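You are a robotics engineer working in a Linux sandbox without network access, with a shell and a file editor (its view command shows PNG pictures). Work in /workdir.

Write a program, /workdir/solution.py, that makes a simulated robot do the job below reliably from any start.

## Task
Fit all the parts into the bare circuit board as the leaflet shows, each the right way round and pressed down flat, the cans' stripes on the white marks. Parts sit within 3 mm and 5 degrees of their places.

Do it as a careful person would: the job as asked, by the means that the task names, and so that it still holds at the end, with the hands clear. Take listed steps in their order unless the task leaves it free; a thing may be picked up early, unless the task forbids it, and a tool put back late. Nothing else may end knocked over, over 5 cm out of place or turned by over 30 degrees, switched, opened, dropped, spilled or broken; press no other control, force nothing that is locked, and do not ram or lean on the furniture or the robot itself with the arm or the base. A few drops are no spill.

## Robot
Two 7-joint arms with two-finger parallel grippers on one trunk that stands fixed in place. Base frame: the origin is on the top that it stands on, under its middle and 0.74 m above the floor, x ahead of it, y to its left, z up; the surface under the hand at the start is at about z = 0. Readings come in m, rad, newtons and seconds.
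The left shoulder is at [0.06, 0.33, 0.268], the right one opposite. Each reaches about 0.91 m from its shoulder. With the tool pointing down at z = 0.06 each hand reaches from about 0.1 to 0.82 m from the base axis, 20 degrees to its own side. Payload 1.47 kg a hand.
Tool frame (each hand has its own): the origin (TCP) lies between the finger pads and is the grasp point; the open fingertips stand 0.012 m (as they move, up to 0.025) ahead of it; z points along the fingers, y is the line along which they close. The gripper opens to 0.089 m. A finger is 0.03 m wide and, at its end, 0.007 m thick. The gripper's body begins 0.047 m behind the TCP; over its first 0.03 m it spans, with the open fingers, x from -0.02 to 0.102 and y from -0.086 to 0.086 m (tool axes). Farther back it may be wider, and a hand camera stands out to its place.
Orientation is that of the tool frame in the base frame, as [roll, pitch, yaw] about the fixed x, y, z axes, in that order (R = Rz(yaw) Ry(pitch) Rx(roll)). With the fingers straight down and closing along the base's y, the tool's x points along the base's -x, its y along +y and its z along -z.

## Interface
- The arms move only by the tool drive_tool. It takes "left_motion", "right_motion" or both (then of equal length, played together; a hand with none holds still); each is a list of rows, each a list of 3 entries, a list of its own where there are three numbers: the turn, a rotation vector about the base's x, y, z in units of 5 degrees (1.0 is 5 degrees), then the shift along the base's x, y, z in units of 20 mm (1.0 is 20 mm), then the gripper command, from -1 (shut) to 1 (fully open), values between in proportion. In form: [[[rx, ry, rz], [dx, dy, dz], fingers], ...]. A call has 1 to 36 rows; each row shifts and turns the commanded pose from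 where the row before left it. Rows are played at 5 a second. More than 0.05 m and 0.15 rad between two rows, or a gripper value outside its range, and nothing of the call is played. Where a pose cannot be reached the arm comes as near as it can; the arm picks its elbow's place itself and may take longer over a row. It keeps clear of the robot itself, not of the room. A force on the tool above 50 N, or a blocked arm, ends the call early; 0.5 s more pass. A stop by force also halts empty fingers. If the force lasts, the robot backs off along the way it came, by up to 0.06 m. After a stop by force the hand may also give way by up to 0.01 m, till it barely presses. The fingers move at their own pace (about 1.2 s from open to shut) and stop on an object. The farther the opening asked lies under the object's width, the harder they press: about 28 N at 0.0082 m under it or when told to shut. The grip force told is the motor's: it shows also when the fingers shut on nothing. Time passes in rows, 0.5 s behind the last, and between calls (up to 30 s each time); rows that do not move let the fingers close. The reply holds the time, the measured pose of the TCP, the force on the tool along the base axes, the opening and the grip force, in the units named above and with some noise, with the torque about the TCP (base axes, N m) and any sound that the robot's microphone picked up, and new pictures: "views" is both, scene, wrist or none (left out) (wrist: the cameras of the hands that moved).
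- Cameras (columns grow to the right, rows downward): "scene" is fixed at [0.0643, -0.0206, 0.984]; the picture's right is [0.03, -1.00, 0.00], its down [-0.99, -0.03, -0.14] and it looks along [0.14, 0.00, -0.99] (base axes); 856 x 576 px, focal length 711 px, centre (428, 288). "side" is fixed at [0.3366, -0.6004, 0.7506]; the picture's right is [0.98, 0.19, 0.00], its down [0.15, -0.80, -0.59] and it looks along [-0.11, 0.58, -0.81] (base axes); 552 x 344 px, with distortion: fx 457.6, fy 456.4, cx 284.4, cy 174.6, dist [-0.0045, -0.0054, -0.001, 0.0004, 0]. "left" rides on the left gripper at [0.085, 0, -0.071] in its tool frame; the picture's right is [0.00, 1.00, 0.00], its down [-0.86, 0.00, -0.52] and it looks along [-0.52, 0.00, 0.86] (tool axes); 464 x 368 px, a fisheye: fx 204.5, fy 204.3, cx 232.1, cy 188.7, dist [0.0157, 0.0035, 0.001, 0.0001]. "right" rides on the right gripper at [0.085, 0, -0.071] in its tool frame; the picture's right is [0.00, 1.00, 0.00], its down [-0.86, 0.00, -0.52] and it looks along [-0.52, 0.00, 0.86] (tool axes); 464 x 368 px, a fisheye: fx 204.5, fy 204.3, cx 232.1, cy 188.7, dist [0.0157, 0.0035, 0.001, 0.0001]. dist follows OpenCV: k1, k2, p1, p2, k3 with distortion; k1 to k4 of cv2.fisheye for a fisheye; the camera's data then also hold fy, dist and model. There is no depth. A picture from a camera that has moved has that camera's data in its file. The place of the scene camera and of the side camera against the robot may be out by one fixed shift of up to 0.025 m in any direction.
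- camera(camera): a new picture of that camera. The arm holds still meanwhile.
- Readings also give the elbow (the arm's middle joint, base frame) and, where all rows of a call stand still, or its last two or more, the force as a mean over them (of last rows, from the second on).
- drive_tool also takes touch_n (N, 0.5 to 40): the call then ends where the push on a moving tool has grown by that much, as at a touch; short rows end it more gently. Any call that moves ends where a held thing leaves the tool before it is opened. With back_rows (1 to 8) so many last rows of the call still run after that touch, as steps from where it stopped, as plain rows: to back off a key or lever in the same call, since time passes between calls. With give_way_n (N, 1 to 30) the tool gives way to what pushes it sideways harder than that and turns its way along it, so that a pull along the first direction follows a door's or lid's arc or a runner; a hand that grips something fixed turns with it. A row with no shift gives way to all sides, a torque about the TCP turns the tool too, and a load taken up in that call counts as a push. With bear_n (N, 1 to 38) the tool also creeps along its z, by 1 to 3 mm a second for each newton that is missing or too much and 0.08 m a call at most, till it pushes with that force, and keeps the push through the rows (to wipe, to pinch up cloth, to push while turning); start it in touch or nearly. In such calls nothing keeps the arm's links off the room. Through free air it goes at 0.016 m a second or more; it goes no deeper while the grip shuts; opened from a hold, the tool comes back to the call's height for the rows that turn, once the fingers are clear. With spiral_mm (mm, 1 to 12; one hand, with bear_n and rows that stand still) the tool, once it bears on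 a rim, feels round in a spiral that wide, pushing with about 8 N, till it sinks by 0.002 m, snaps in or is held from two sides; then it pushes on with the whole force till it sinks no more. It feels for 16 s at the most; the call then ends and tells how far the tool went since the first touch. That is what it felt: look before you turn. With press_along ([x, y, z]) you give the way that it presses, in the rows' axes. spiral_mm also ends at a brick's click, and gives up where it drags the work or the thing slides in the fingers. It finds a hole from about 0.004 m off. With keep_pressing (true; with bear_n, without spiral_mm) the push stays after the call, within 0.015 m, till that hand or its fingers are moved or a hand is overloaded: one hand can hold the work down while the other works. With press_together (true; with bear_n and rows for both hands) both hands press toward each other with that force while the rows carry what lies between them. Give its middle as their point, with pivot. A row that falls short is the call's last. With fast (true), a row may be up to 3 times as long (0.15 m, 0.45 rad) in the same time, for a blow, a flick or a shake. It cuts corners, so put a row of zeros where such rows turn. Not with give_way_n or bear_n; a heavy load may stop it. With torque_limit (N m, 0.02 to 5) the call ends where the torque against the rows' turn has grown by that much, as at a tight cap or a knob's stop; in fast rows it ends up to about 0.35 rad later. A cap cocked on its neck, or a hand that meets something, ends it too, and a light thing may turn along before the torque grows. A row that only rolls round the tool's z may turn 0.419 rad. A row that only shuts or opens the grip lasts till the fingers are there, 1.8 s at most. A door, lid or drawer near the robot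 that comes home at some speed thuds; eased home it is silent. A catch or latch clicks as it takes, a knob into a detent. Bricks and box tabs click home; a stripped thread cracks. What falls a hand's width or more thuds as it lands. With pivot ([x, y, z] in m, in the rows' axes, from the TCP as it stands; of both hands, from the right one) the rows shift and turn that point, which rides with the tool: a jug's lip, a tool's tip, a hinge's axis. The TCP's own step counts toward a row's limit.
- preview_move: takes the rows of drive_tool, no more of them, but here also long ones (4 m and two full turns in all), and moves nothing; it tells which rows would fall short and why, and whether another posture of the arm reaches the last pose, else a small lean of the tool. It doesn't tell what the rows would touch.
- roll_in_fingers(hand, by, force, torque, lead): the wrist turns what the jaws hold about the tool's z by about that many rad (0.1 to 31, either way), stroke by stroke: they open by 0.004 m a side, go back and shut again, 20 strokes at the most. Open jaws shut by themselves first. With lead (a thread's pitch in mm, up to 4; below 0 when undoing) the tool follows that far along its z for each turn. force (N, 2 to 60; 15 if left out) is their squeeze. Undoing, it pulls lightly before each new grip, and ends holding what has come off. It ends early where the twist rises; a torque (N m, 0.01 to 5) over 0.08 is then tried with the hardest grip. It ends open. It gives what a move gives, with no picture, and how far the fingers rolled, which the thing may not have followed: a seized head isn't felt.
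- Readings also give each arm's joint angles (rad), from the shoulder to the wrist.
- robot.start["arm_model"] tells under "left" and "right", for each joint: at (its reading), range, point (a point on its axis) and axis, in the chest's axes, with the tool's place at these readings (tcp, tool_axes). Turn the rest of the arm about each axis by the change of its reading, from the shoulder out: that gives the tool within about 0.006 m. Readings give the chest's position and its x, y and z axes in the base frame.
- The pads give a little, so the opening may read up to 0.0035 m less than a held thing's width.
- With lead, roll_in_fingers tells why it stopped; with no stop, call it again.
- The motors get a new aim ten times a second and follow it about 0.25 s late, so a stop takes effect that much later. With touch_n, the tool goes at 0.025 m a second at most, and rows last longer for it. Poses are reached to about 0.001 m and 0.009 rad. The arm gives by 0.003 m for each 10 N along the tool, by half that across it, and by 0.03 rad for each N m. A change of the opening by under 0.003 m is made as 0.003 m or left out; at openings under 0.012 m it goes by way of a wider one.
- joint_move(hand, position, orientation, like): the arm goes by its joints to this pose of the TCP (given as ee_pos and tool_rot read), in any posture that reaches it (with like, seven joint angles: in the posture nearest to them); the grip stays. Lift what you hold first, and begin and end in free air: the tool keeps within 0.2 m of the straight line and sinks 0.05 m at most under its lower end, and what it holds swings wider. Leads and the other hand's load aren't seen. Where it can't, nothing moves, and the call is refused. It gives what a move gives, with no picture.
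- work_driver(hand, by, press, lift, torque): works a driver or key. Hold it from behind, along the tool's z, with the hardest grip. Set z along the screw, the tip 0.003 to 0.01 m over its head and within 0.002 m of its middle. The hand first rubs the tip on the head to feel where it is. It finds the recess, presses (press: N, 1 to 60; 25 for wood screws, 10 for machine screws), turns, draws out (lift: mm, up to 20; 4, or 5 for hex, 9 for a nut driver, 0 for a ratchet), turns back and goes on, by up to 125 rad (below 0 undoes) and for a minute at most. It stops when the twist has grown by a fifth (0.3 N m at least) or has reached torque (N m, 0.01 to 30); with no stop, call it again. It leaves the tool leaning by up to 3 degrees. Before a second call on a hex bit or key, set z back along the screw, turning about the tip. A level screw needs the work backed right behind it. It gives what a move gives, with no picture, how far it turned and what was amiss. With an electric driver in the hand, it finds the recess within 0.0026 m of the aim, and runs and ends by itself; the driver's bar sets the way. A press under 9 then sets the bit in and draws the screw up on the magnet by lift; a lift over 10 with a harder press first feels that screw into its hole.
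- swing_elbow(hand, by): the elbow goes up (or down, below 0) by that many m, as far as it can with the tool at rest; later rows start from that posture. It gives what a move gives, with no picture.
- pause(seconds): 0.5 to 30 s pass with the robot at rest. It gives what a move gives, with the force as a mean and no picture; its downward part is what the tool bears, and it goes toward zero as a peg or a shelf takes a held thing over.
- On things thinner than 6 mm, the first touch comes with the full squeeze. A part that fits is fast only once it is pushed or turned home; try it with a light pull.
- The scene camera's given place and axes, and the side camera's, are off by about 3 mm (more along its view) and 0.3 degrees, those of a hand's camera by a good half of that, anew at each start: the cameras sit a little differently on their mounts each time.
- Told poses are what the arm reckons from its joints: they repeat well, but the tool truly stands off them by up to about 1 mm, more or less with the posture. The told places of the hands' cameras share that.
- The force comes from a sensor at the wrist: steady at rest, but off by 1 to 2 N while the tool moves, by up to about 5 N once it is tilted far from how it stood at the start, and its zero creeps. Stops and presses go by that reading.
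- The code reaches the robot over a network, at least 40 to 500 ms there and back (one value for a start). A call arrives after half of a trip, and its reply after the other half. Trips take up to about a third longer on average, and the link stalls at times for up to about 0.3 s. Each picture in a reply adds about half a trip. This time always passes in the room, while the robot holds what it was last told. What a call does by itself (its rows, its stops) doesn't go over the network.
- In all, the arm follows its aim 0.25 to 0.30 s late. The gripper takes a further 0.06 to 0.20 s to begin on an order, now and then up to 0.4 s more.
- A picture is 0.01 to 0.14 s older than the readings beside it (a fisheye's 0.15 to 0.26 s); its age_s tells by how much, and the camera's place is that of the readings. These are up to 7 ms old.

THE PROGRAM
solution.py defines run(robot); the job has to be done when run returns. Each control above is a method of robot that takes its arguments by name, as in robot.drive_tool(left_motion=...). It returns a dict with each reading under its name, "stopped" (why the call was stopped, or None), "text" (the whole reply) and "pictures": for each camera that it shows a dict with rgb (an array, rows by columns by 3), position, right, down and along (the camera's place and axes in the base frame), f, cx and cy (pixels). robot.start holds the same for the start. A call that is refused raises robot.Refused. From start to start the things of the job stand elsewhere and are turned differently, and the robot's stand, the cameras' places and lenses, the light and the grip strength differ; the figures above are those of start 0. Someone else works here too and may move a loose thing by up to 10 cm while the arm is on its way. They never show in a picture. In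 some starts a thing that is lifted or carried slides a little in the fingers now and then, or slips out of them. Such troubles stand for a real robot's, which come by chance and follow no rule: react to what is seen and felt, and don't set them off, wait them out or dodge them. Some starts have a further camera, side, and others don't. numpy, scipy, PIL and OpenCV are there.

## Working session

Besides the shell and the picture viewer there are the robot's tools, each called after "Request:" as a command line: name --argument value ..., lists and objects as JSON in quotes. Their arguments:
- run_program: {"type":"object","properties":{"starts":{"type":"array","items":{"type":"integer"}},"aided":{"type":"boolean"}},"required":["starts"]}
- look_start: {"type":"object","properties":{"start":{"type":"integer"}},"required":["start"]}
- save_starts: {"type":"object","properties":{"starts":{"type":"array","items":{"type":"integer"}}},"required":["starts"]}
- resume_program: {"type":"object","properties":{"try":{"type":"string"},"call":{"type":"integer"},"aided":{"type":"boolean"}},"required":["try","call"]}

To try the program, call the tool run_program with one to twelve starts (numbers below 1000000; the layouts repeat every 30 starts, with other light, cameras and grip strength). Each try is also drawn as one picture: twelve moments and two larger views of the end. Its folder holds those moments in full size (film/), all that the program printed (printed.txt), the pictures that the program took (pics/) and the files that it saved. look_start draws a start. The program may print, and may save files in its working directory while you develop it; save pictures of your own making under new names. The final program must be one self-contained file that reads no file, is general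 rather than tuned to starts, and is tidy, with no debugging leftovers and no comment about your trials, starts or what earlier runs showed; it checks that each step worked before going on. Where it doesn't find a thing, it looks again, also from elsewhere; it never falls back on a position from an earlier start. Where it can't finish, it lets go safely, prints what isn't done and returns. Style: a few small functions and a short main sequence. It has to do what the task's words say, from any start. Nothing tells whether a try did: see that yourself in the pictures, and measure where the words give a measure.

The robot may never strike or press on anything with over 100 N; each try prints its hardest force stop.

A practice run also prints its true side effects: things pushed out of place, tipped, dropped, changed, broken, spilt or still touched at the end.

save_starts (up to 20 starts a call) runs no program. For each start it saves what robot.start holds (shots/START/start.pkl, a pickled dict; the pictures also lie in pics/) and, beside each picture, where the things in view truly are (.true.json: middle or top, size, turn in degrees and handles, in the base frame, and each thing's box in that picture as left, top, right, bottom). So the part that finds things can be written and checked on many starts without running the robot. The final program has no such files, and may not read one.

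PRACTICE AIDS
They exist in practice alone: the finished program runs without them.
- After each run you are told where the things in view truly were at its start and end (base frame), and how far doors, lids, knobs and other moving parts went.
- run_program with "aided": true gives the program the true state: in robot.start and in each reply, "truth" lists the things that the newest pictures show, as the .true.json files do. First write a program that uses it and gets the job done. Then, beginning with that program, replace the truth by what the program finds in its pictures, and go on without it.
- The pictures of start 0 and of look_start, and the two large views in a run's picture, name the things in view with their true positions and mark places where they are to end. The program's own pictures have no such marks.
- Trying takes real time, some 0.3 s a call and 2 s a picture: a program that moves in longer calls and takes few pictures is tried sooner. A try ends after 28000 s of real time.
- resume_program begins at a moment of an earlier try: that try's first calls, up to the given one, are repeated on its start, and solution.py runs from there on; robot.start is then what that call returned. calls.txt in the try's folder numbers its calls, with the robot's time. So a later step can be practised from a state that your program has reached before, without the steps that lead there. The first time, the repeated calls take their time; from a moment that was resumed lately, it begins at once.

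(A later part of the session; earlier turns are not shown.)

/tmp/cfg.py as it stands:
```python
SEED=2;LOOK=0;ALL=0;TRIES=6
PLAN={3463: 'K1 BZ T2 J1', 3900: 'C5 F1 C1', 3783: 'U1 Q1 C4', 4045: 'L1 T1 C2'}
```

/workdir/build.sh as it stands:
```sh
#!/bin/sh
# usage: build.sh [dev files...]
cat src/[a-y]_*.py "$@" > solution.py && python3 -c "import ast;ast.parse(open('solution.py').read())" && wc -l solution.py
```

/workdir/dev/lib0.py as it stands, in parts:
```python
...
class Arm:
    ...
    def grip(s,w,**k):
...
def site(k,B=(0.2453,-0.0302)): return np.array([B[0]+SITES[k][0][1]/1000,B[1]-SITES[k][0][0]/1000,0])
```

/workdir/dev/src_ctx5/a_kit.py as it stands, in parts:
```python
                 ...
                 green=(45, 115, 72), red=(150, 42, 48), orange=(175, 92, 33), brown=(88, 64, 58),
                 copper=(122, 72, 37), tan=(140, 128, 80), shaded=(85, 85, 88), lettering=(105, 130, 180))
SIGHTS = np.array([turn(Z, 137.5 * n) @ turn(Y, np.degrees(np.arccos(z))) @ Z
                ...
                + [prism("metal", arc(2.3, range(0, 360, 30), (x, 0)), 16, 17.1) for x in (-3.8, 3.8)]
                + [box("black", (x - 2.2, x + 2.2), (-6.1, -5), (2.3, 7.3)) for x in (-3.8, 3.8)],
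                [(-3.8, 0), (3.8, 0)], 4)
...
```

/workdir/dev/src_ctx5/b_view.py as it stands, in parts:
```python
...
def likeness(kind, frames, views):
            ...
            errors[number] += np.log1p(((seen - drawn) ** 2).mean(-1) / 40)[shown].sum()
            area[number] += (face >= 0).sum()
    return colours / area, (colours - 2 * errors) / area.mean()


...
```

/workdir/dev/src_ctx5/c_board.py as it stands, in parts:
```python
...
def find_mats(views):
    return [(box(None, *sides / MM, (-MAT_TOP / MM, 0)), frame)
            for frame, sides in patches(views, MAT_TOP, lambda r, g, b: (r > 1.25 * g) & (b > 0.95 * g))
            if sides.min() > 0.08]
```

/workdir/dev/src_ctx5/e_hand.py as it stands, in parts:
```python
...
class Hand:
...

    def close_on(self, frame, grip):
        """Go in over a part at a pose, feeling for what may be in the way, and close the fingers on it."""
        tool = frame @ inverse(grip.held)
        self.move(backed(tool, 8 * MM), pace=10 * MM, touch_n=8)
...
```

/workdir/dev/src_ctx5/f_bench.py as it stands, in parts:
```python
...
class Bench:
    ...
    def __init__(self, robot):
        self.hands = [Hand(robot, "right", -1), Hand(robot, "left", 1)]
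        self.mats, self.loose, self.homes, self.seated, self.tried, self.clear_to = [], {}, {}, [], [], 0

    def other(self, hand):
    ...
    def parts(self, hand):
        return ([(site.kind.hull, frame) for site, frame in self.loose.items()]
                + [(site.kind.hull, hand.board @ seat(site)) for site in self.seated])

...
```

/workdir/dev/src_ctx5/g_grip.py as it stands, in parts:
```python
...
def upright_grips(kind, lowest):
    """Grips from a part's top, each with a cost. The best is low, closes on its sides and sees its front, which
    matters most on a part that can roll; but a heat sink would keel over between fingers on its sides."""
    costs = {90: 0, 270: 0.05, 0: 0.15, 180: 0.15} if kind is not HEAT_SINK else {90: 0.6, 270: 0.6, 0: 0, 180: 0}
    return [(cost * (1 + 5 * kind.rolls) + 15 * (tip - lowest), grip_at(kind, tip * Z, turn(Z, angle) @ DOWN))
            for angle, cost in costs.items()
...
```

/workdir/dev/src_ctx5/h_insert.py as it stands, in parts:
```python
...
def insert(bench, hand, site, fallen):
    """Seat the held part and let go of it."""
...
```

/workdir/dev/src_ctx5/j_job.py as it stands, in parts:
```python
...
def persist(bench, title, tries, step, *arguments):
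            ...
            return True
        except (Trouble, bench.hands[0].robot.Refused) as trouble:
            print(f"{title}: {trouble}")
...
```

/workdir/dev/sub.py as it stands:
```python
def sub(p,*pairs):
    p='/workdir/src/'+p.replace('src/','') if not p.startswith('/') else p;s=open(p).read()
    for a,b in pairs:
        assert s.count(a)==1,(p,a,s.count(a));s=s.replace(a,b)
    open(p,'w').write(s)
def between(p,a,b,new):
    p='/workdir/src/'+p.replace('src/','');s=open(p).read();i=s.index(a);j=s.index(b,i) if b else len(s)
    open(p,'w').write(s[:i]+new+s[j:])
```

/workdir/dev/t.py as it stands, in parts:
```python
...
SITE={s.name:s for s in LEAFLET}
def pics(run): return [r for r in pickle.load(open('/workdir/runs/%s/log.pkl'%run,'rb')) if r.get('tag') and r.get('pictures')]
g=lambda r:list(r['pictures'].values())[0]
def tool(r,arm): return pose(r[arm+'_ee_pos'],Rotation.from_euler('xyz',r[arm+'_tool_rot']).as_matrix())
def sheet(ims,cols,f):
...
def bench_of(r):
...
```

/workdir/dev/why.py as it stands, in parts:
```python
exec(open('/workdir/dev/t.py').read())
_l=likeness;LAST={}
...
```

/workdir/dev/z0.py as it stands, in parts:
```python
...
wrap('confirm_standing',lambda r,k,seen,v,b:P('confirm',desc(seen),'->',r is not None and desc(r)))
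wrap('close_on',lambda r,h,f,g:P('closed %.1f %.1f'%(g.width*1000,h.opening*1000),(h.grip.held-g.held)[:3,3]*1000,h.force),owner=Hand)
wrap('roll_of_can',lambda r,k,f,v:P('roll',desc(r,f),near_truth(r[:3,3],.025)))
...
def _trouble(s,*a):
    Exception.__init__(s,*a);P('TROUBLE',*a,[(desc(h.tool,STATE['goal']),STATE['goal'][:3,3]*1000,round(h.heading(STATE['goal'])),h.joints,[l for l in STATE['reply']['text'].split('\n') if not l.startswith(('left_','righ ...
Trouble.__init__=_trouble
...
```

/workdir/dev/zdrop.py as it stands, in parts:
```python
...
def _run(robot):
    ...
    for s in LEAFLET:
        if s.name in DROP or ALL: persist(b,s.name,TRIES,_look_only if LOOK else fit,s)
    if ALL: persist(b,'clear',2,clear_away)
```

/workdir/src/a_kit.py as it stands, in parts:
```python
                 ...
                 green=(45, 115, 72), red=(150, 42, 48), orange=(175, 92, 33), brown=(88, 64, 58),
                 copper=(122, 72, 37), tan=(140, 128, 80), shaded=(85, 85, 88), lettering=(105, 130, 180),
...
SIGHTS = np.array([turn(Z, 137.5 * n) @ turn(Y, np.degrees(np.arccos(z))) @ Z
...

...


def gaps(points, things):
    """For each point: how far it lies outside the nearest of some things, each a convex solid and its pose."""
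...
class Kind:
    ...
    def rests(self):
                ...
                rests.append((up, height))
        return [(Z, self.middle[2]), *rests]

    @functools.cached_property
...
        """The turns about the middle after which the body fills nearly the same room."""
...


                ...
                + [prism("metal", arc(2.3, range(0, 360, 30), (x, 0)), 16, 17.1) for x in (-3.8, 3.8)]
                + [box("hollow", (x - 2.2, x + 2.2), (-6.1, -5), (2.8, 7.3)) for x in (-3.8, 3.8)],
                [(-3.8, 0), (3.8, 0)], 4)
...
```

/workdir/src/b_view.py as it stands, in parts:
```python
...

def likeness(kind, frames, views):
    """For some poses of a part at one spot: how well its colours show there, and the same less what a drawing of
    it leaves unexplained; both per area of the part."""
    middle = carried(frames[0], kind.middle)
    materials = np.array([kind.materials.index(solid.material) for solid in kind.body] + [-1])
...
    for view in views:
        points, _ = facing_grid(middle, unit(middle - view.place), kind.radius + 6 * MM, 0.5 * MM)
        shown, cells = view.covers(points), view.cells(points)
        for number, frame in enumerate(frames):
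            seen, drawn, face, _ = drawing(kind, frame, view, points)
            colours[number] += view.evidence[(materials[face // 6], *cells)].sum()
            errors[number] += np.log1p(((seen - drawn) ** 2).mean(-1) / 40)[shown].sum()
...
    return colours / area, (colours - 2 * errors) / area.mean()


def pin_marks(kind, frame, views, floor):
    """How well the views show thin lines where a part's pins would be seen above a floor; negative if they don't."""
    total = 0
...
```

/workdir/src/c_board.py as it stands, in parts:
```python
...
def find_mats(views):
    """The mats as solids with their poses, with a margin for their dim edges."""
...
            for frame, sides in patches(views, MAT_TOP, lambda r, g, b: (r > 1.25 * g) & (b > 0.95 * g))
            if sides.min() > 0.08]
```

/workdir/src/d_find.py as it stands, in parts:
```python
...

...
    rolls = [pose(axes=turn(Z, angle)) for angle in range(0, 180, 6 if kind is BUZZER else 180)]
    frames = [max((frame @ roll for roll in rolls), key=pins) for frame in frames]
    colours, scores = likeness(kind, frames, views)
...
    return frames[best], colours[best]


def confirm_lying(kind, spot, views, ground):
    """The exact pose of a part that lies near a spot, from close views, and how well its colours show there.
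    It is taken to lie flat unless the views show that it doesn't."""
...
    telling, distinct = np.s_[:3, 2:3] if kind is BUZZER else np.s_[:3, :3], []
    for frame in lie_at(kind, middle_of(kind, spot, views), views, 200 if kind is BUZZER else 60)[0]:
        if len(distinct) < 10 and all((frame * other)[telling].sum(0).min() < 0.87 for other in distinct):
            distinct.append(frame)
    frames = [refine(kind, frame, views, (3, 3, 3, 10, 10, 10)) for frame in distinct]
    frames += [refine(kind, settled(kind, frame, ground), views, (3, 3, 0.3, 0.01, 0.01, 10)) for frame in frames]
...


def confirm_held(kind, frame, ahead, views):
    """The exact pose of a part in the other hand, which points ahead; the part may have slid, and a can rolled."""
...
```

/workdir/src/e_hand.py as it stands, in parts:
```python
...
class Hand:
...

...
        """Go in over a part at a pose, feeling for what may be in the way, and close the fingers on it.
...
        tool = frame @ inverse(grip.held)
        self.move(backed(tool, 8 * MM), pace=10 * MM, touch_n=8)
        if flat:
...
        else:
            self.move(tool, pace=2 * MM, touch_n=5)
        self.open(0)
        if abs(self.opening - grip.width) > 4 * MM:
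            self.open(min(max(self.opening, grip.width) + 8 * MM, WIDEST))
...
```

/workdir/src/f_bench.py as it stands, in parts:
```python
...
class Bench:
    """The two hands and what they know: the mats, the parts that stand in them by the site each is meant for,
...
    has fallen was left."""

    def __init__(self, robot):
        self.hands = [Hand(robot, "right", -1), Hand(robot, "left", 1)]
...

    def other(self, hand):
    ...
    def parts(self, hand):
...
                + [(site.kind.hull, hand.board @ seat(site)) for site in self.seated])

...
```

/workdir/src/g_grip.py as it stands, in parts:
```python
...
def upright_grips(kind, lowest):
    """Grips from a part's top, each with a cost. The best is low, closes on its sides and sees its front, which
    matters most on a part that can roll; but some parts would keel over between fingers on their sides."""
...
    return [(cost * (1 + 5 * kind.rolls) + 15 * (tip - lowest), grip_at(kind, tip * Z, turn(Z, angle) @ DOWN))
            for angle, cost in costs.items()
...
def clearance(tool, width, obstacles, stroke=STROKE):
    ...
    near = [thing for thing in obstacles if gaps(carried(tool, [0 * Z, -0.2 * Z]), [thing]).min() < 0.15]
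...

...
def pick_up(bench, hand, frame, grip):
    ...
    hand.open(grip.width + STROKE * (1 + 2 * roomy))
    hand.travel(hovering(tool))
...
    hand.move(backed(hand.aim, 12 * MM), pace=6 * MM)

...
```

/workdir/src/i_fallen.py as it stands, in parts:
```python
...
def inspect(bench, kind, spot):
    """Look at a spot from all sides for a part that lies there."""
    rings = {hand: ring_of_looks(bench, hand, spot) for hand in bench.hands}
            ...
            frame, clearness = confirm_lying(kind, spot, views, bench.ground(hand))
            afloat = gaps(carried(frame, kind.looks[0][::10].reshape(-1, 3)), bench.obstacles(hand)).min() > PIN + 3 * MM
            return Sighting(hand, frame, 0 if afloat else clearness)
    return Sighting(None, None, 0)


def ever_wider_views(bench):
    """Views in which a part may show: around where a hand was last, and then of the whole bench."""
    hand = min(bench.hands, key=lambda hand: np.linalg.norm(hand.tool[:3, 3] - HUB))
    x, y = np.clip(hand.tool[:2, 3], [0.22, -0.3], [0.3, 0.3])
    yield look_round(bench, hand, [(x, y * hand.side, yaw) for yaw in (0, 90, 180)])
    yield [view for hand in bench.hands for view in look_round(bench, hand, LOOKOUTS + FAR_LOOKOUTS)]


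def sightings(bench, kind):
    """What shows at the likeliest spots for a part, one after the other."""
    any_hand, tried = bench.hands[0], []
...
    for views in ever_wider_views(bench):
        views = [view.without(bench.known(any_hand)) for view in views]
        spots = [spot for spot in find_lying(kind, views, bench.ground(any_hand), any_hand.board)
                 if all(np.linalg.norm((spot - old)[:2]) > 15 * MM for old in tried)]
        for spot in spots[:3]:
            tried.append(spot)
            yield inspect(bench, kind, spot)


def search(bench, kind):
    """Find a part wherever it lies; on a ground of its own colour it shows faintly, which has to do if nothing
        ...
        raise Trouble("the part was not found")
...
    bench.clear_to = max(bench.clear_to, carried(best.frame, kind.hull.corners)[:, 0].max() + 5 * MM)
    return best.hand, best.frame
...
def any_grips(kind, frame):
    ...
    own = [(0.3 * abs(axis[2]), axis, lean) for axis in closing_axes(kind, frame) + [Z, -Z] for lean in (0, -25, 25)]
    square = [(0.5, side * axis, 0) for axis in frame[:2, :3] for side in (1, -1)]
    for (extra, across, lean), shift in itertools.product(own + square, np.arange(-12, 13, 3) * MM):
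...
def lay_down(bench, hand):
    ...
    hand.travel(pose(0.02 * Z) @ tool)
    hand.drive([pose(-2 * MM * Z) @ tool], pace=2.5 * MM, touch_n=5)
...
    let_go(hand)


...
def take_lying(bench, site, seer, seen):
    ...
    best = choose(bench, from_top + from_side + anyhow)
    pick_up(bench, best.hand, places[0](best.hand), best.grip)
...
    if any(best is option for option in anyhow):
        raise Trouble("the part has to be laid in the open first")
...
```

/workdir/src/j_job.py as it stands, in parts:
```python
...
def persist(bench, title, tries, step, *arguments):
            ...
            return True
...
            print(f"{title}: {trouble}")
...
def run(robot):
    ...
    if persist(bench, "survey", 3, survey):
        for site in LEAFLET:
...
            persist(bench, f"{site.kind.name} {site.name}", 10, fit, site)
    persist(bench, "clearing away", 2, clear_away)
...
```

View /workdir/v/a.png

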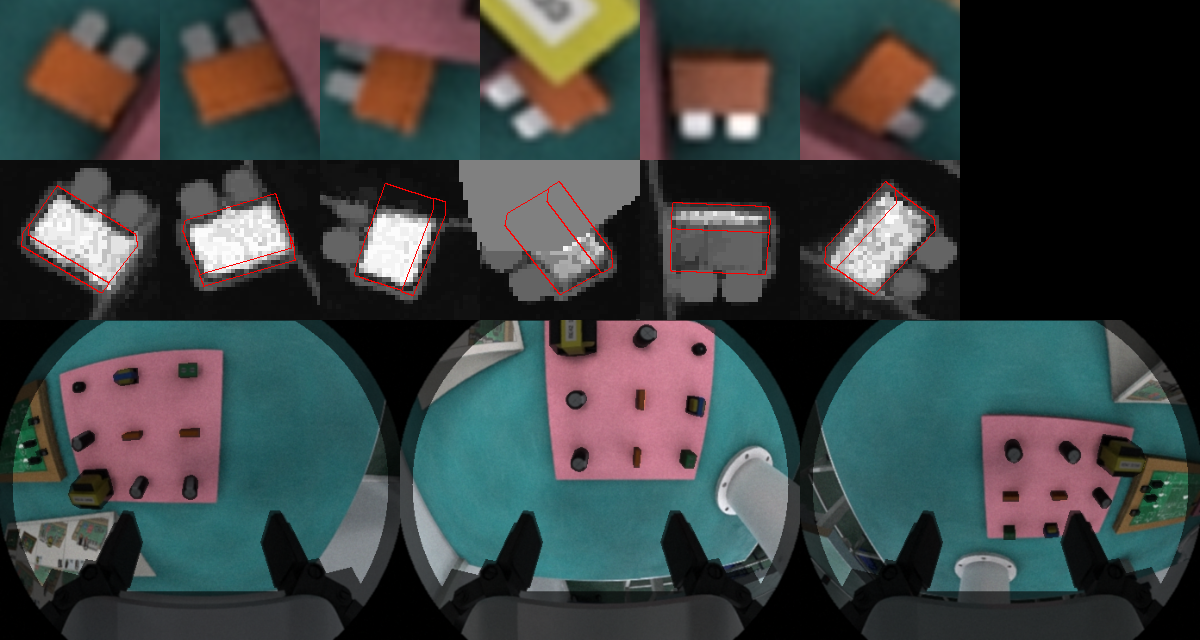

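```bash
cd /workdir
cat > /tmp/ed6.py <<'EOF'
import sys; sys.path.insert(0,'/workdir/dev')
from sub import *
sub('a_kit.py',
("shaded=(85, 85, 88), lettering=(105, 130, 180))","shaded=(85, 85, 88), lettering=(105, 130, 180),\n                 hollow=(24, 35, 30))"),
('box("black", (x - 2.2, x + 2.2), (-6.1, -5), (2.3, 7.3))','box("hollow", (x - 2.2, x + 2.2), (-6.1, -5), (2.8, 7.3))'),
("""        return [(Z, self.middle[2]), *rests]
""","""        return [(Z, self.middle[2]), *rests]

    @functools.cached_property
    def twins(self):
        \"\"\"The turns about the middle after which the body fills nearly the same room.\"\"\"
        return [pose(self.middle - axes @ self.middle, axes) for axes in Rotation.create_group("O").as_matrix()
                if np.abs(np.abs(axes) @ self.size - self.size).max() < 2 * MM]
"""))
sub('c_board.py',
("""    return [(box(None, *sides / MM, (-MAT_TOP / MM, 0)), frame)
""","""    \"\"\"The mats as solids with their poses, with a margin for their dim edges.\"\"\"
    return [(box(None, *sides / MM + 5, (-MAT_TOP / MM, 0)), frame)
"""))
between('d_find.py','def confirm_lying','def confirm_held','''def best_pose(kind, frames, bonus, views, floor):
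    """The likeliest of some poses of a lying part, by its look, its pins and a bonus for each, and how well its
    colours show there. Only its pins tell how a buzzer has rolled."""
    pins = functools.partial(pin_marks, kind, views=views, floor=floor)
    rolls = [pose(axes=turn(Z, angle)) for angle in range(0, 180, 6 if kind is BUZZER else 180)]
    frames = [max((frame @ roll for roll in rolls), key=pins) for frame in frames]
    colours, scores = likeness(kind, frames, views)
    best = np.argmax(scores + bonus + [0.3 * np.tanh(2 * pins(frame)) for frame in frames])
    return frames[best], colours[best]


def confirm_lying(kind, spot, views, ground):
    """The exact pose of a part that lies near a spot, from close views, and how well its colours show there.
    It is taken to lie flat unless the views show that it doesn't."""
    views, floor = [view.past(ground, spot).weighed(kind, spot) for view in views], ground_under(spot, ground)
    telling, distinct = np.s_[:3, 2:3] if kind is BUZZER else np.s_[:3, :3], []
    for frame in lie_at(kind, middle_of(kind, spot, views), views, 200 if kind is BUZZER else 60)[0]:
        if len(distinct) < 10 and all((frame * other)[telling].sum(0).min() < 0.87 for other in distinct):
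            distinct.append(frame)
    frames = [refine(kind, frame, views, (3, 3, 3, 10, 10, 10)) for frame in distinct]
    frames += [refine(kind, settled(kind, frame, ground), views, (3, 3, 0.3, 0.01, 0.01, 10)) for frame in frames]
    frame, _ = best_pose(kind, frames, np.repeat([0, 0.1], len(distinct)), views, floor)
    twins = [refine(kind, frame @ twin, views, (1, 1, 0.5, 0.01, 0.01, 3)) for twin in kind.twins]
    return best_pose(kind, twins, 0, views, floor)


''')
sub('b_view.py',("area[number] += (face >= 0).sum()","area[number] += (face >= 0)[shown].sum()"),
("    colours, errors, area = np.zeros((3, len(frames)))\n","    colours, errors, area = np.zeros((3, len(frames))) + [[0], [0], [100]]\n"))
sub('e_hand.py',
('''    def close_on(self, frame, grip):
        """Go in over a part at a pose, feeling for what may be in the way, and close the fingers on it."""
''','''    def close_on(self, frame, grip, flat=False):
        """Go in over a part at a pose, feeling for what may be in the way, and close the fingers on it.
        For a flat part they go on till they touch the ground."""
'''),
("""        self.move(tool, pace=2 * MM, touch_n=5)
        self.open(0)
""","""        if flat:
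            self.drive([backed(tool, -4 * MM)], pace=1.2 * MM, touch_n=3)
        else:
            self.move(tool, pace=2 * MM, touch_n=5)
        self.open(0)
"""))
sub('f_bench.py',
("""    the holes that each stood in, the seated parts, and where the hands have gone for a grip.\"\"\"""",
 """    the holes that each stood in, the seated parts, where the hands have gone for a grip, and where a part that
    has fallen was left.\"\"\""""),
("""        self.mats, self.loose, self.homes, self.seated, self.tried, self.clear_to = [], {}, {}, [], [], 0
""","""        self.mats, self.loose, self.homes, self.seated, self.tried = [], {}, {}, [], []
        self.left_at, self.clear_to = None, 0
"""),
("""        return ([(site.kind.hull, frame) for site, frame in self.loose.items()]
""","""        return ([(grown(site.kind.hull, 2 * MM), frame) for site, frame in self.loose.items()]
"""))
sub('a_kit.py',("def gaps(points, things):",'''def grown(solid, margin):
    return solid._replace(offsets=solid.offsets + margin)


def gaps(points, things):'''))
sub('g_grip.py',
("""    matters most on a part that can roll; but a heat sink would keel over between fingers on its sides.\"\"\"
    costs = {90: 0, 270: 0.05, 0: 0.15, 180: 0.15} if kind is not HEAT_SINK else {90: 0.6, 270: 0.6, 0: 0, 180: 0}
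""","""    matters most on a part that can roll; but some parts would keel over between fingers on their sides.\"\"\"
    keels = kind in (HEAT_SINK, BUZZER)
    costs = {90: 0.6, 270: 0.6, 0: 0, 180: 0} if keels else {90: 0, 270: 0.05, 0: 0.15, 180: 0.15}
"""),
("""    return gaps(carried(tool, np.vstack(points)), near).min()""","""    return gaps(carried(tool, np.vstack(points)), near).min() if near else np.inf"""),
("""    hand.travel(hovering(tool))
    hand.close_on(frame, grip)
""","""    hand.travel(hovering(tool))
    body = carried(frame, grip.kind.hull.corners)
    floor = ground_under(body.mean(0), bench.ground(hand))
    hand.close_on(frame, grip, flat=body[:, 2].max() < floor + 9 * MM and carried(tool, fingertip(grip.width) * Z)[2] < floor + 2 * MM)
"""))
between('i_fallen.py','def ever_wider_views','def search','''def ever_wider_views(bench):
    """Views in which a part may show: around where a hand was last, and then of the whole bench."""
    hand = min(bench.hands, key=lambda hand: np.linalg.norm(hand.tool[:3, 3] - HUB))
    x, y = np.clip(hand.tool[:2, 3], [0.22, -0.3], [0.3, 0.3])
    yield look_round(bench, hand, [(x, y * hand.side, yaw) for yaw in (0, 90, 180)])
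    yield [view for hand in bench.hands for view in look_round(bench, hand, LOOKOUTS + FAR_LOOKOUTS)]


def sightings(bench, kind):
    """What shows at the likeliest spots for a part, one after the other."""
    any_hand, tried = bench.hands[0], []
    if bench.left_at is not None:
        yield inspect(bench, kind, bench.left_at)
    for views in ever_wider_views(bench):
        views = [view.without(bench.known(any_hand)) for view in views]
        spots = [spot for spot in find_lying(kind, views, bench.ground(any_hand), any_hand.board)
                 if all(np.linalg.norm((spot - old)[:2]) > 15 * MM for old in tried)]
        for spot in spots[:3]:
            tried.append(spot)
            yield inspect(bench, kind, spot)


''')
sub('i_fallen.py',
("""    bench.clear_to = max(""","""    bench.left_at = carried(best.frame, kind.middle)
    bench.clear_to = max("""),
("""    hand.drive([pose(-2 * MM * Z) @ tool], pace=2.5 * MM, touch_n=5)
    let_go(hand)
""","""    hand.drive([pose(-2 * MM * Z) @ tool], pace=2.5 * MM, touch_n=5)
    bench.left_at = carried(tool @ held, kind.middle)
    let_go(hand)
"""),
("""    pick_up(bench, best.hand, places[0](best.hand), best.grip)
""","""    pick_up(bench, best.hand, places[0](best.hand), best.grip)
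    bench.left_at = None
"""))
sub('j_job.py',
("""        except (Trouble, bench.hands[0].robot.Refused) as trouble:""","""        except (Trouble, ValueError, bench.hands[0].robot.Refused) as trouble:"""),
("""        for site in LEAFLET:
            persist(""","""        for site in LEAFLET:
            bench.left_at = None
            persist("""))
EOF
python3 /tmp/ed6.py && ./build.sh && cat > dev/zres.py <<'EOF'
# dev only: resume from a logged moment (TRY, CALL, NAMES)
def resumed(robot):
    L=[r for r in pickle.load(open('/workdir/runs/%s/log.pkl'%TRY,'rb')) if r['n']<=CALL and r['board'] is not None]
    rec={a:[r for r in L if r['arm']==a][-1] for a in('left','right')};last=L[-1];S={s.name:s for s in LEAFLET}
    robot.start=dict(robot.start,pictures={a:rec[a]['pictures'][a] for a in rec});b=Bench(robot)
    for h in b.hands: h.board,h.mount=rec[h.name]['board'],rec[h.name]['mount']
    b.mats=[(box(None,*(s/MM+GROW),(-14,0)),f) for s,f in last['mats']];b.loose={S[k]:f for k,f in last['loose'].items()};b.seated=[S[k] for k in last['seated']]
    return b,S
def _run(robot):
    b,S=resumed(robot)
    for n in NAMES.split():
        b.left_at=globals().pop('AT',None);b.left_at=b.left_at and np.array(b.left_at)*MM
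        persist(b,n,TRIES,fit,S[n])
EOF
cat > /tmp/q1.py <<'EOF'
exec(open('/workdir/dev/why.py').read().split("if __name__")[0])
for run,name,k in (('033_start4','J1',0),('032_start14','J1',0),('032_start14','J1',1),('032_start14','J1',6),('033_start5','F1',0),('033_start5','F1',3),('033_start4','BZ',0),('033_start4','K1',0)):
    t=time.time();why(inspections(run,name)[k],name,show=3);print(time.time()-t)
EOF
export OMP_NUM_THREADS=1 OPENBLAS_NUM_THREADS=1; python3 /tmp/q1.py
```

```text
1541 solution.py
J1 [218.6  217.6   20.05] ([0.216, 0.217, 0.02], -90.0, 90) True
   [218.97 217.56  19.69] z [ 1.    0.01 -0.01] x [ 0.01 -1.    0.  ] col 1.27 s0 -1.39 s -1.39
   [218.91 217.56  19.19] z [ 1.    0.   -0.01] x [-0.  1. -0.] col 1.37 s0 -1.74 s -1.74
   [218.82 217.55  19.17] z [-1.   -0.    0.01] x [ 0. -1.  0.] col 1.32 s0 -1.79 s -1.79
11.341254472732544
J1 [197.8  285.82  20.05] ([0.198, 0.287, 0.02], -90.0, 0) True
   [198.71 286.8   22.53] z [-0.  0.  1.] x [ 0. -1.  0.] col 1.19 s0 -1.32 s -1.32
   [198.81 286.81  22.47] z [-0.  0.  1.] x [-0.  1. -0.] col 1.17 s0 -1.36 s -1.36
   [198.69 286.79  22.51] z [ 0. -0. -1.] x [-0.01  1.   -0.  ] col 1.05 s0 -1.85 s -1.85
7.271032333374023
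J1 [242.2  -51.07  26.28] ([0.244, -0.054, 0.032], 2.0, 180) True
   [243.65 -54.19  28.11] z [ 0. -0. -1.] x [1.   0.02 0.  ] col 0.31 s0 -5.63 s -5.63
   [243.61 -54.17  28.04] z [ 0. -0. -1.] x [-1.   -0.02 -0.  ] col 0.29 s0 -5.72 s -5.72
   [243.33 -54.12  28.59] z [1.   0.02 0.  ] x [-0.  0.  1.] col 0.26 s0 -5.77 s -5.77
14.012438297271729
J1 [241.6  -48.72  26.28] ([0.244, -0.054, 0.032], 2.0, 180) True
   [243.71 -54.16  27.99] z [ 0.  0. -1.] x [1.   0.02 0.  ] col 0.36 s0 -5.57 s -5.57
   [243.66 -54.14  27.92] z [ 0.  0. -1.] x [-1.   -0.02 -0.  ] col 0.35 s0 -5.66 s -5.66
   [243.54 -54.06  28.57] z [1.   0.03 0.  ] x [-0. -0.  1.] col 0.30 s0 -5.71 s -5.71
14.364880561828613
F1 [296.7 119.    3. ] ([0.293, 0.119, 0.002], -96.0, 87) True
   [295.99 118.26   2.26] z [-0.99  0.11 -0.05] x [ 0.11  0.99 -0.  ] col 0.46 s0 -4.82 s -4.82
   [295.99 118.26   2.26] z [-0.99  0.11 -0.05] x [-0.11 -0.99  0.  ] col 0.46 s0 -4.82 s -4.82
   [296.53 118.17   2.  ] z [ 0.99 -0.13  0.05] x [-0.13 -0.99  0.  ] col 0.44 s0 -4.87 s -4.87
11.202803373336792
F1 [283.8 117.5   3. ] ([0.281, 0.12, 0.002], -97.0, 87) True
   [283.69 118.96   2.87] z [-0.99  0.11  0.05] x [-0.11 -0.99 -0.  ] col 0.32 s0 -4.40 s -4.40
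   [283.69 118.96   2.87] z [-0.99  0.11  0.05] x [0.11 0.99 0.  ] col 0.32 s0 -4.40 s -4.40
   [284.33 118.83   1.81] z [ 0.99 -0.13 -0.05] x [ 0.13  0.99 -0.  ] col 0.32 s0 -4.43 s -4.43
11.042106866836548
BZ [233.5   55.67  25.31] ([0.235, 0.054, 0.026], 53.0, 90) True
   [232.45  55.97  25.73] z [-0.8  0.6 -0. ] x [ 0.58  0.76 -0.28] col 1.24 s0 -3.17 s -3.17
   [232.45  55.97  25.73] z [-0.8  0.6 -0. ] x [-0.58 -0.76  0.28] col 1.24 s0 -3.17 s -3.17
   [232.45  55.97  25.73] z [-0.8  0.6 -0. ] x [ 0.58  0.76 -0.28] col 1.24 s0 -3.17 s -3.17
16.543699026107788
K1 [ 218.  -175.7    7.7] ([0.214, -0.175, 0.008], -98.0, 90) True
   [ 217.43 -175.52    7.54] z [ 0. -0. -1.] x [ 0.14  0.99 -0.  ] col 0.96 s0 -2.15 s -2.15
   [ 217.43 -175.52    7.54] z [ 0. -0. -1.] x [-0.14 -0.99  0.  ] col 0.96 s0 -2.15 s -2.15
   [ 217.46 -175.53    7.64] z [ 0.99 -0.14  0.  ] x [-0.14 -0.99  0.  ] col 0.94 s0 -2.16 s -2.16
9.938540935516357
```

```bash
cd /workdir && python3 - <<'EOF'
import sys; sys.path.insert(0,'/workdir/dev')
from sub import *
sub('/workdir/dev/z0.py',("wrap('close_on',lambda r,h,f,g:P('closed %.1f %.1f'%(g.width*1000,h.opening*1000),(h.grip.held-g.held)[:3,3]*1000,h.force),owner=Hand)",
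"wrap('close_on',lambda r,h,f,g,**k:P('closed %.1f %.1f'%(g.width*1000,h.opening*1000),(h.grip.held-g.held)[:3,3]*1000,h.force,k.get('flat') and 'flat' or ''),lambda h,f,g,**k:STATE.update(path=[]),owner=Hand)\n"
"wrap('open',lambda r,h,w:w==0 and sys._getframe(2).f_code.co_name=='close_on' and STATE.update(shut=[(p*1000,f) for p,f in STATE['path'][-2:]]+[round(h.opening*1000,1)]),owner=Hand)"),
("P('TROUBLE',*a,[","P('TROUBLE',*a,STATE.get('shut') if 'close on' in a[0] else '',["))
EOF
echo "TRY='033_start5';CALL=613;NAMES='F1';AT=[290,118,3];GROW=5;TRIES=5" > /tmp/cfg.py; ./build.sh dev/z0.py /tmp/cfg.py dev/zres.py
```

```text
1638 solution.py
```

Request:
resume_program --try "033_start5" --call 613 --aided true

```text
start 5: the program ran to its end; ended at 1820 s after 459 calls; force stops 1, the hardest at 50 N; side effects: tht fuse b is still touched; picture: runs/034_start5/film.png
truly, at the start (base frame, m): round buzzer middle [0.198, 0.163, 0.016], turned -90.0 degrees; blue relay middle [0.198, -0.223, 0.019], turned -90.0 degrees; green terminal connector middle [0.198, 0.287, 0.02], turned -90.0 degrees; small transformer middle [0.198, 0.225, 0.02], turned -90.0 degrees; red film capacitor middle [0.198, -0.285, 0.021], turned -90.0 degrees; red film capacitor middle [0.198, -0.347, 0.021], turned -90.0 degrees; orange blade fuse middle [0.26, 0.287, 0.017], turned -90.0 degrees; orange blade fuse middle [0.26, 0.225, 0.017], turned -90.0 degrees; black can capacitor middle [0.322, 0.287, 0.024], turned -90.0 degrees; black can capacitor middle [0.322, 0.225, 0.024], turned -90.0 degrees; black can capacitor middle [0.26, 0.163, 0.024], turned -90.0 degrees; green control card middle [0.259, -0.223, 0.025], turned -90.0 degrees; heat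 sink middle [0.323, -0.232, 0.03], turned -90.0 degrees; heat sink middle [0.323, -0.338, 0.03], turned -90.0 degrees; copper ring inductor middle [0.26, -0.291, 0.03], turned -90.0 degrees; brown can capacitor middle [0.26, -0.347, 0.031], turned -90.0 degrees
truly, at the end (base frame, m): round buzzer middle [0.198, 0.163, 0.016], turned -90.0 degrees; blue relay middle [0.198, -0.223, 0.019], turned -90.0 degrees; green terminal connector middle [0.198, 0.287, 0.02], turned -90.0 degrees; small transformer middle [0.198, 0.225, 0.02], turned -90.0 degrees; red film capacitor middle [0.226, -0.076, 0.027], turned 90.0 degrees; red film capacitor middle [0.198, -0.347, 0.021], turned -90.0 degrees; orange blade fuse middle [0.26, 0.287, 0.017], turned -90.0 degrees; orange blade fuse middle [0.256, 0.119, 0.015], turned -84.0 degrees; black can capacitor middle [0.322, 0.287, 0.024], turned -90.0 degrees; black can capacitor middle [0.322, 0.225, 0.024], turned -90.0 degrees; black can capacitor middle [0.26, 0.163, 0.024], turned -90.0 degrees; green control card middle [0.259, -0.223, 0.025], turned -90.0 degrees; heat sink middle [0.323, -0.232, 0.03], turned -90.0 degrees; heat sink middle [0.323, -0.338, 0.03], turned -90.0 degrees; copper ring inductor middle [0.26, -0.291, 0.03], turned -90.0 degrees; brown can capacitor middle [0.26, -0.347, 0.031], turned -90.0 degrees
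F1: the fingers did not close on the part as planned
F1: the fingers did not close on the part as planned
F1: the fingers did not close on the part as planned
F1: the fingers did not close on the part as planned
F1: the part has to be laid in the open first
tilts {}
F1:0swing,swing cpu 215
```

```bash
cd /workdir; cut -c1-260 runs/034_start5/trace.txt | grep -v PREVIEW; cat > /tmp/q1.py <<'EOF'
exec(open('/workdir/dev/t.py').read())
L=pics('034_start5');ims=[]
# finger close-ups
r=[r for r in L if r['tag'][1]=='inspect'][0]
im=g(r)['rgb'];print(im.shape,r['opening'])
L2=[r for r in pics('033_start4') if r['tag'][1]=='hand_over']
for r in L2[:4]:
    v=view_of(r);ims.append(cropat(np.array([.28,-.0,.185]),v,.04,400))
sheet(ims,4,'v/a.png')
EOF
python3 /tmp/q1.py
```

```text
[   0] ===== F1 call 0
[1006] lying 6 0.45 (array([290.4, 117.9,   1.9]), 'z', array([ 98.6, -15.7,   5. ]), 'x', array([-15.7, -98.8,   0. ])) [('orange blade', -98.0, 87, [287.0, 119.0, 2.0])]
[1006] choose right [(1.7, 'r', 153, 21, '*'), (1.75, 'r', 162, 19), (1.76, 'r', 153, 21)] 1.7
[1050] STOPPED 31 stopped in row 10 (right hand): the force on the tool changed by as much as was asked; the commanded pose now lies on the row's line, as far along as 
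[1054] TROUBLE the fingers did not close on the part as planned [(array([287.2, 112.4,  25. ]), array([-0.8,  1.5, -0.4])), (array([289.7, 112.9,  29.5]), array([-0.2, -0.4,  7.9])), 0.0] [] ['persist', 'fit', 'take_lying', 'pick_up', 'close_on']
[1088] lying 6 0.45 (array([282.7, 119.9,   2.1]), 'z', array([ 98.7, -15.4,   5. ]), 'x', array([-15.5, -98.8,   0. ])) [('orange blade', -98.0, 87, [279.0, 120.0, 2.0])]
[1119] spots [[283.0, 120.0, 2.0], [281.0, 121.0, 12.0]]
[1155] lying 6 0.33 (array([282.4, 119.6,   1.9]), 'z', array([ 98.7, -15.1,   5. ]), 'x', array([-15.2, -98.8,   0. ])) [('orange blade', -98.0, 87, [279.0, 120.0, 2.0])]
[1198] TROUBLE the right hand did not get where it was sent  [('[-0.  -0.2  6.3][-0.   0.1  0.1]', array([281.2, 121.3,  90. ]), 247, array([ 3.1, -1.2, -1.6,  2. , -1.3,  1.4,  1.9]), ['right hand out of reach, approached as far as the arm can: row 13 (row 13
[1202] swung right [ 1.   0.1  0.1  1.9 -0.   1.2  1.2]
[1210] lying 6 0.40 (array([282.5, 119.7,   1.8]), 'z', array([ 98.8, -14.4,   5. ]), 'x', array([14.4, 99. , -0. ])) [('orange blade', -98.0, 87, [279.0, 120.0, 2.0])]
[1305] spots [[283.0, 119.0, -0.0], [282.0, 119.0, 5.0]]
[1329] choose right [(1.76, 'r', 153, 21, '*'), (1.82, 'r', 153, 21), (1.85, 'r', 153, 21)] 1.76
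[1342] STOPPED 205 stopped in row 10 (right hand): the force on the tool changed by as much as was asked; the commanded pose now lies on the row's line, as far along as 
[1344] STOPPED 206 stopped in row 1 (right hand): the held thing left the tool; the commanded pose is now the measured one
[1345] TROUBLE the fingers did not close on the part as planned [(array([280.3, 110.8,  24.6]), array([-1.4,  1.4, -0.9])), (array([282.4, 112.2,  29.9]), array([-1.2,  1.7,  0.4])), 0.0] [] ['persist', 'fit', 'take_lying', 'pick_up', 'close_on']
[1384] lying 6 0.41 (array([275. , 120. ,   1.8]), 'z', array([99.9, -1.4,  5. ]), 'x', array([  -1.4, -100. ,    0. ])) [('orange blade', -90.0, 87, [271.0, 120.0, 2.0])]
[1416] spots [[272.0, 122.0, 11.0]]
[1427] TROUBLE the right hand did not get where it was sent  [('[ 2.5  0.5 19.6][ 0.1 -0.1 -0.3]', array([272.3, 121.5,  90. ]), 35, array([ 3.1, -1.2, -1.6,  2. , -1.2,  1.4, -1.8]), ['right hand out of reach, approached as far as the arm can: row 3 (row 3: j
[1432] swung right [ 0.9  0.1  0.3  1.9 -0.   1.1 -2.5]
[1458] lying 6 0.42 (array([275.3, 119.9,   1.8]), 'z', array([98.7,  0.2, 15.9]), 'x', array([   0.1, -100. ,    0.1])) [('orange blade', -90.0, 87, [271.0, 120.0, 2.0])]
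[1552] spots [[274.0, 119.0, 5.0], [273.0, 119.0, 8.0]]
[1576] choose right [(1.87, 'r', 154, 13), (1.93, 'r', 154, 13, '*'), (1.96, 'l', 135, 13)] 1.93
[1590] STOPPED 355 stopped in row 10 (right hand): the force on the tool changed by as much as was asked; the commanded pose now lies on the row's line, as far along as 
[1592] STOPPED 356 stopped in row 1 (right hand): the held thing left the tool; the commanded pose is now the measured one
[1593] TROUBLE the fingers did not close on the part as planned [(array([275.8, 107.5,  25.1]), array([-1.8,  1.5, -1.2])), (array([276.9, 109.2,  29.6]), array([-1.4,  1.2,  0.3])), 0.0] [] ['persist', 'fit', 'take_lying', 'pick_up', 'close_on']
[1627] lying 6 0.22 (array([264.1, 118.5,   2.1]), 'z', array([ 94.4, -32.6,  -5. ]), 'x', array([32.7, 94.5,  0. ])) [('orange blade', -109.0, 87, [261.0, 120.0, 2.0])]
[1658] spots [[265.0, 117.0, -0.0], [265.0, 119.0, 3.0]]
[1693] lying 6 0.52 (array([264.1, 118.2,   2.6]), 'z', array([-63.8,  23.8, -73.2]), 'x', array([31.6, 94.8,  3.2])) [('orange blade', -109.0, 87, [261.0, 120.0, 2.0])]
[1693] choose right [(1.83, 'r', 155, 20, '*'), (1.89, 'r', 155, 20), (1.95, 'r', 155, 20)] 1.83
[1738] STOPPED 426 stopped in row 1 (right hand): the held thing left the tool; the commanded pose is now the measured one
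[1740] TROUBLE the fingers did not close on the part as planned [(array([265. , 112.2,  25.1]), array([-1.5,  1.9, -1.6])), (array([266.4, 113.1,  29.8]), array([-1.4,  1.7,  0.1])), 0.0] [] ['persist', 'fit', 'take_lying', 'pick_up', 'close_on']
[1774] lying 6 0.49 (array([258.9, 119.5,   2. ]), 'z', array([99.4,  9.6,  5. ]), 'x', array([  9.7, -99.5,   0. ])) [('orange blade', -85.0, 87, [256.0, 119.0, 2.0])]
[1774] choose right [(1.7, 'r', 151, 19, '*'), (1.75, 'r', 156, 20), (1.81, 'r', 156, 20)] 1.7
[1818] STOPPED 457 stopped in row 10 (right hand): the force on the tool changed by as much as was asked; the commanded pose now lies on the row's line, as far along as 
[1819] closed 18.5 18.7 [ 0.5  0.  -0.2] [-1.4  1.5 -1.5] flat
[1820] TROUBLE the part has to be laid in the open first  [] ['_run', 'persist', 'fit', 'take_lying']
(368, 464, 3) 0.0887
```

View /workdir/v/a.png

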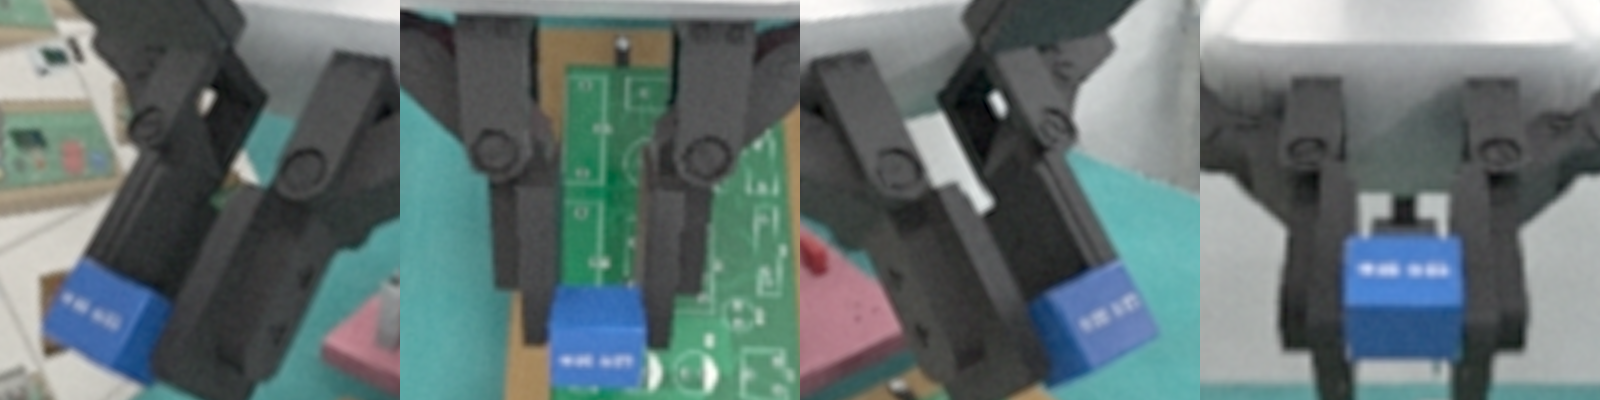

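```bash
cd /workdir
cat > /tmp/ed7.py <<'EOF'
import sys; sys.path.insert(0,'/workdir/dev')
from sub import *
between('b_view.py','def likeness','def pin_marks','''def likeness(kind, frames, views):
    """For some poses of a part at one spot: how clearly its colours show within its blurred rim, and how well
    they show all over, less what a drawing of it leaves unexplained."""
    middle = carried(frames[0], kind.middle)
    materials = np.array([kind.materials.index(solid.material) for solid in kind.body] + [-1])
    totals = np.zeros((len(frames), 4))
    for view in views:
        points, _ = facing_grid(middle, unit(middle - view.place), kind.radius + 6 * MM, 0.5 * MM)
        shown, cells = view.covers(points), view.cells(points)
        for number, frame in enumerate(frames):
            seen, drawn, face, _ = drawing(kind, frame, view, points)
            colours, core = view.evidence[(materials[face // 6], *cells)], shown & (blur(face >= 0, 2) > 0.85)
            errors = np.log1p(((seen - drawn) ** 2).mean(-1) / 40)[shown].sum()
            totals[number] += colours[core].sum(), core.sum(), colours.sum() - 2 * errors, (face >= 0).sum()
    colours, cores, scores, areas = totals.T
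    return colours / (cores + 100), scores / areas.mean()


''')
sub('i_fallen.py',
("""    any_hand, tried = bench.hands[0], []
    if bench.left_at is not None:
        yield inspect(bench, kind, bench.left_at)
""","""    any_hand, tried = bench.hands[0], [] if bench.left_at is None else [bench.left_at]
    for spot in tried:
        yield inspect(bench, kind, spot)
"""),
("    square = [(0.5, side * axis, 0)","    square = [(0.8, side * axis, 0)"))
sub('j_job.py',(", 10, fit, site)",", 15, fit, site)"))
EOF
python3 /tmp/ed7.py && ./build.sh && cat > /tmp/q1.py <<'EOF'
exec(open('/workdir/dev/t.py').read())
def inspections(run,name):
    out=[]
    for (n,caller),rs in grouped(run):
        if caller=='inspect' and n==name:
            for k,g_ in itertools.groupby(rs,key=lambda r:(r['arm'],*np.round(r['tool'][1,3:4]/.004))): out.append(list(g_))
    return [g for g in out if len(g)>2]
for run,name,ks in (('034_start5','F1',(0,1,5,7)),('032_start14','J1',(1,2,3,6)),('033_start6','U1',(0,1,2,3)),('033_start4','BZ',(2,)),('033_start5','C5',(1,))):
  I=inspections(run,name)
  for k in ks:
    if k>=len(I): continue
    rs=I[k];b=bench_of(rs[0]);h=b.hands[0];kind=SITE[name].kind
    spot=np.r_[np.max([r['tool'][0,3] for r in rs]),np.mean([r['tool'][1,3] for r in rs]),0];spot[2]=ground_under(spot,b.ground(h))+kind.size.min()/2
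    F,c=confirm_lying(kind,spot,[view_of(r).without(b.known(h)) for r in rs],b.ground(h));T=truth_of(rs[-1],name)
    print(run,name,k,'%.2f'%c,carried(F,kind.middle)*1000,F[:3,2],T and (T['centre'],T['yaw'],T['tilt']),'%.1f'%(1000*gaps(carried(F,kind.looks[0][::10].reshape(-1,3)),b.obstacles(h)).min()),flush=True)
EOF
export OMP_NUM_THREADS=1 OPENBLAS_NUM_THREADS=1; timeout 560 python3 /tmp/q1.py
```

```text
1542 solution.py
034_start5 F1 0 0.32 [291.8  119.22   5.51] [ 0.04 -0.36 -0.93] ([0.287, 0.119, 0.002], -98.0, 87) -14.8
034_start5 F1 1 0.76 [282.74 119.89   2.06] [ 0.99 -0.15  0.05] ([0.279, 0.12, 0.002], -98.0, 87) -15.0
034_start5 F1 5 0.54 [264.08 118.48   2.11] [ 0.94 -0.33 -0.05] ([0.261, 0.12, 0.002], -109.0, 87) -15.0
032_start14 J1 1 0.44 [243.65 -54.19  28.11] [ 0. -0. -1.] ([0.244, -0.054, 0.032], 2.0, 180) -10.0
032_start14 J1 2 -0.00 [257.94 -80.55  53.66] [ 0.12 -0.37 -0.92] ([0.244, -0.054, 0.032], 2.0, 180) 10.4
032_start14 J1 3 0.53 [243.69 -54.07  28.55] [ 0. -0. -1.] ([0.244, -0.054, 0.032], 2.0, 180) -10.0
032_start14 J1 6 0.50 [243.71 -54.16  27.99] [ 0.  0. -1.] ([0.244, -0.054, 0.032], 2.0, 180) -10.0
033_start6 U1 0 0.26 [ 277.98 -124.62   10.3 ] [-0.16 -0.34  0.93] ([0.149, 0.045, 0.003], -9.0, 90) -15.0
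033_start6 U1 1 1.19 [148.59  42.     2.56] [-0.15 -0.99  0.  ] ([0.149, 0.045, 0.003], -9.0, 90) -15.0
033_start6 U1 2 -0.33 [278.19   5.22  24.27] [-0.59 -0.75 -0.31] ([0.265, -0.228, 0.017], 180.0, 90) -14.9
033_start6 U1 3 0.03 [284.4   49.46  28.31] [ 0.12 -0.06  0.99] ([0.265, -0.228, 0.017], 180.0, 90) -15.0
033_start4 BZ 2 -1.26 [190.47 -26.67  19.44] [-0.78  0.51  0.36] ([0.179, -0.078, 0.026], 17.0, 90) -10.0
033_start5 C5 1 -0.01 [280.88 -22.26  35.85] [0.1  0.99 0.  ] ([0.292, -0.026, 0.026], 83.0, 90) -9.9
```

```bash
cd /workdir && cat > /tmp/ed8.py <<'EOF'
import sys; sys.path.insert(0,'/workdir/dev')
from sub import *
sub('i_fallen.py',
("""            afloat = gaps(carried(frame, kind.looks[0][::10].reshape(-1, 3)), bench.obstacles(hand)).min() > PIN + 3 * MM
            return Sighting(hand, frame, 0 if afloat else clearness)
""","""            points, materials, _ = kind.looks
            gap = gaps(carried(frame, points[materials >= 0][::20]), bench.obstacles(hand)).min()
            return Sighting(hand, frame, clearness if -PIN < gap < 1.5 * PIN else 0)
"""),
('''    """Look at a spot from all sides for a part that lies there."""''','''    """Look at a spot from all sides for a part that lies there, and is neither afloat nor sunk into something."""'''))
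sub('/workdir/dev/zdrop.py',("        if s.name in DROP or ALL: persist(","        b.left_at=None\n        if s.name in DROP or ALL: persist("))
EOF
python3 /tmp/ed8.py; export OMP_NUM_THREADS=1 OPENBLAS_NUM_THREADS=1; python3 dev/plan.py "SEED=3;LOOK=0;ALL=0;TRIES=7" "4:BZ F2 Q2" "5:J1 U1 L1" "6:C2 Q1 C4" "8:F1 C3 T1" "9:K1 C6 U1"; ./build.sh dev/z0.py /tmp/cfg.py dev/zdrop.py; python3 dev/nominal.py | head -4
```

```text
1652 solution.py
K1 0.14 l h256/252 w19 tip7.0 cl7.0/1.0 | 0.17 l h76/72 w19 tip7.0 cl7.0/1.0 | 0.23 l h166/162 w15 tip3.0 cl3.0/0.0
BZ 0.00 r h164/154 w12 tip2.0 cl2.0/2.0 | 0.10 l h140/155 w12 tip2.0 cl2.0/2.0 | 0.15 r h344/334 w12 tip2.0 cl2.0/2.0
T2 0.08 r h256/247 w19 tip4.0 cl4.0/0.9 | 0.09 r h256/247 w19 tip6.0 cl6.0/1.3 | 0.12 r h256/247 w19 tip8.0 cl8.0/1.3
J1 0.58 r h257/249 w16 tip6.0 cl6.0/-0.8 | 0.61 r h257/249 w16 tip8.0 cl8.0/-0.8 | 0.87 r h167/159 w12 tip8.0 cl8.0/2.0
```

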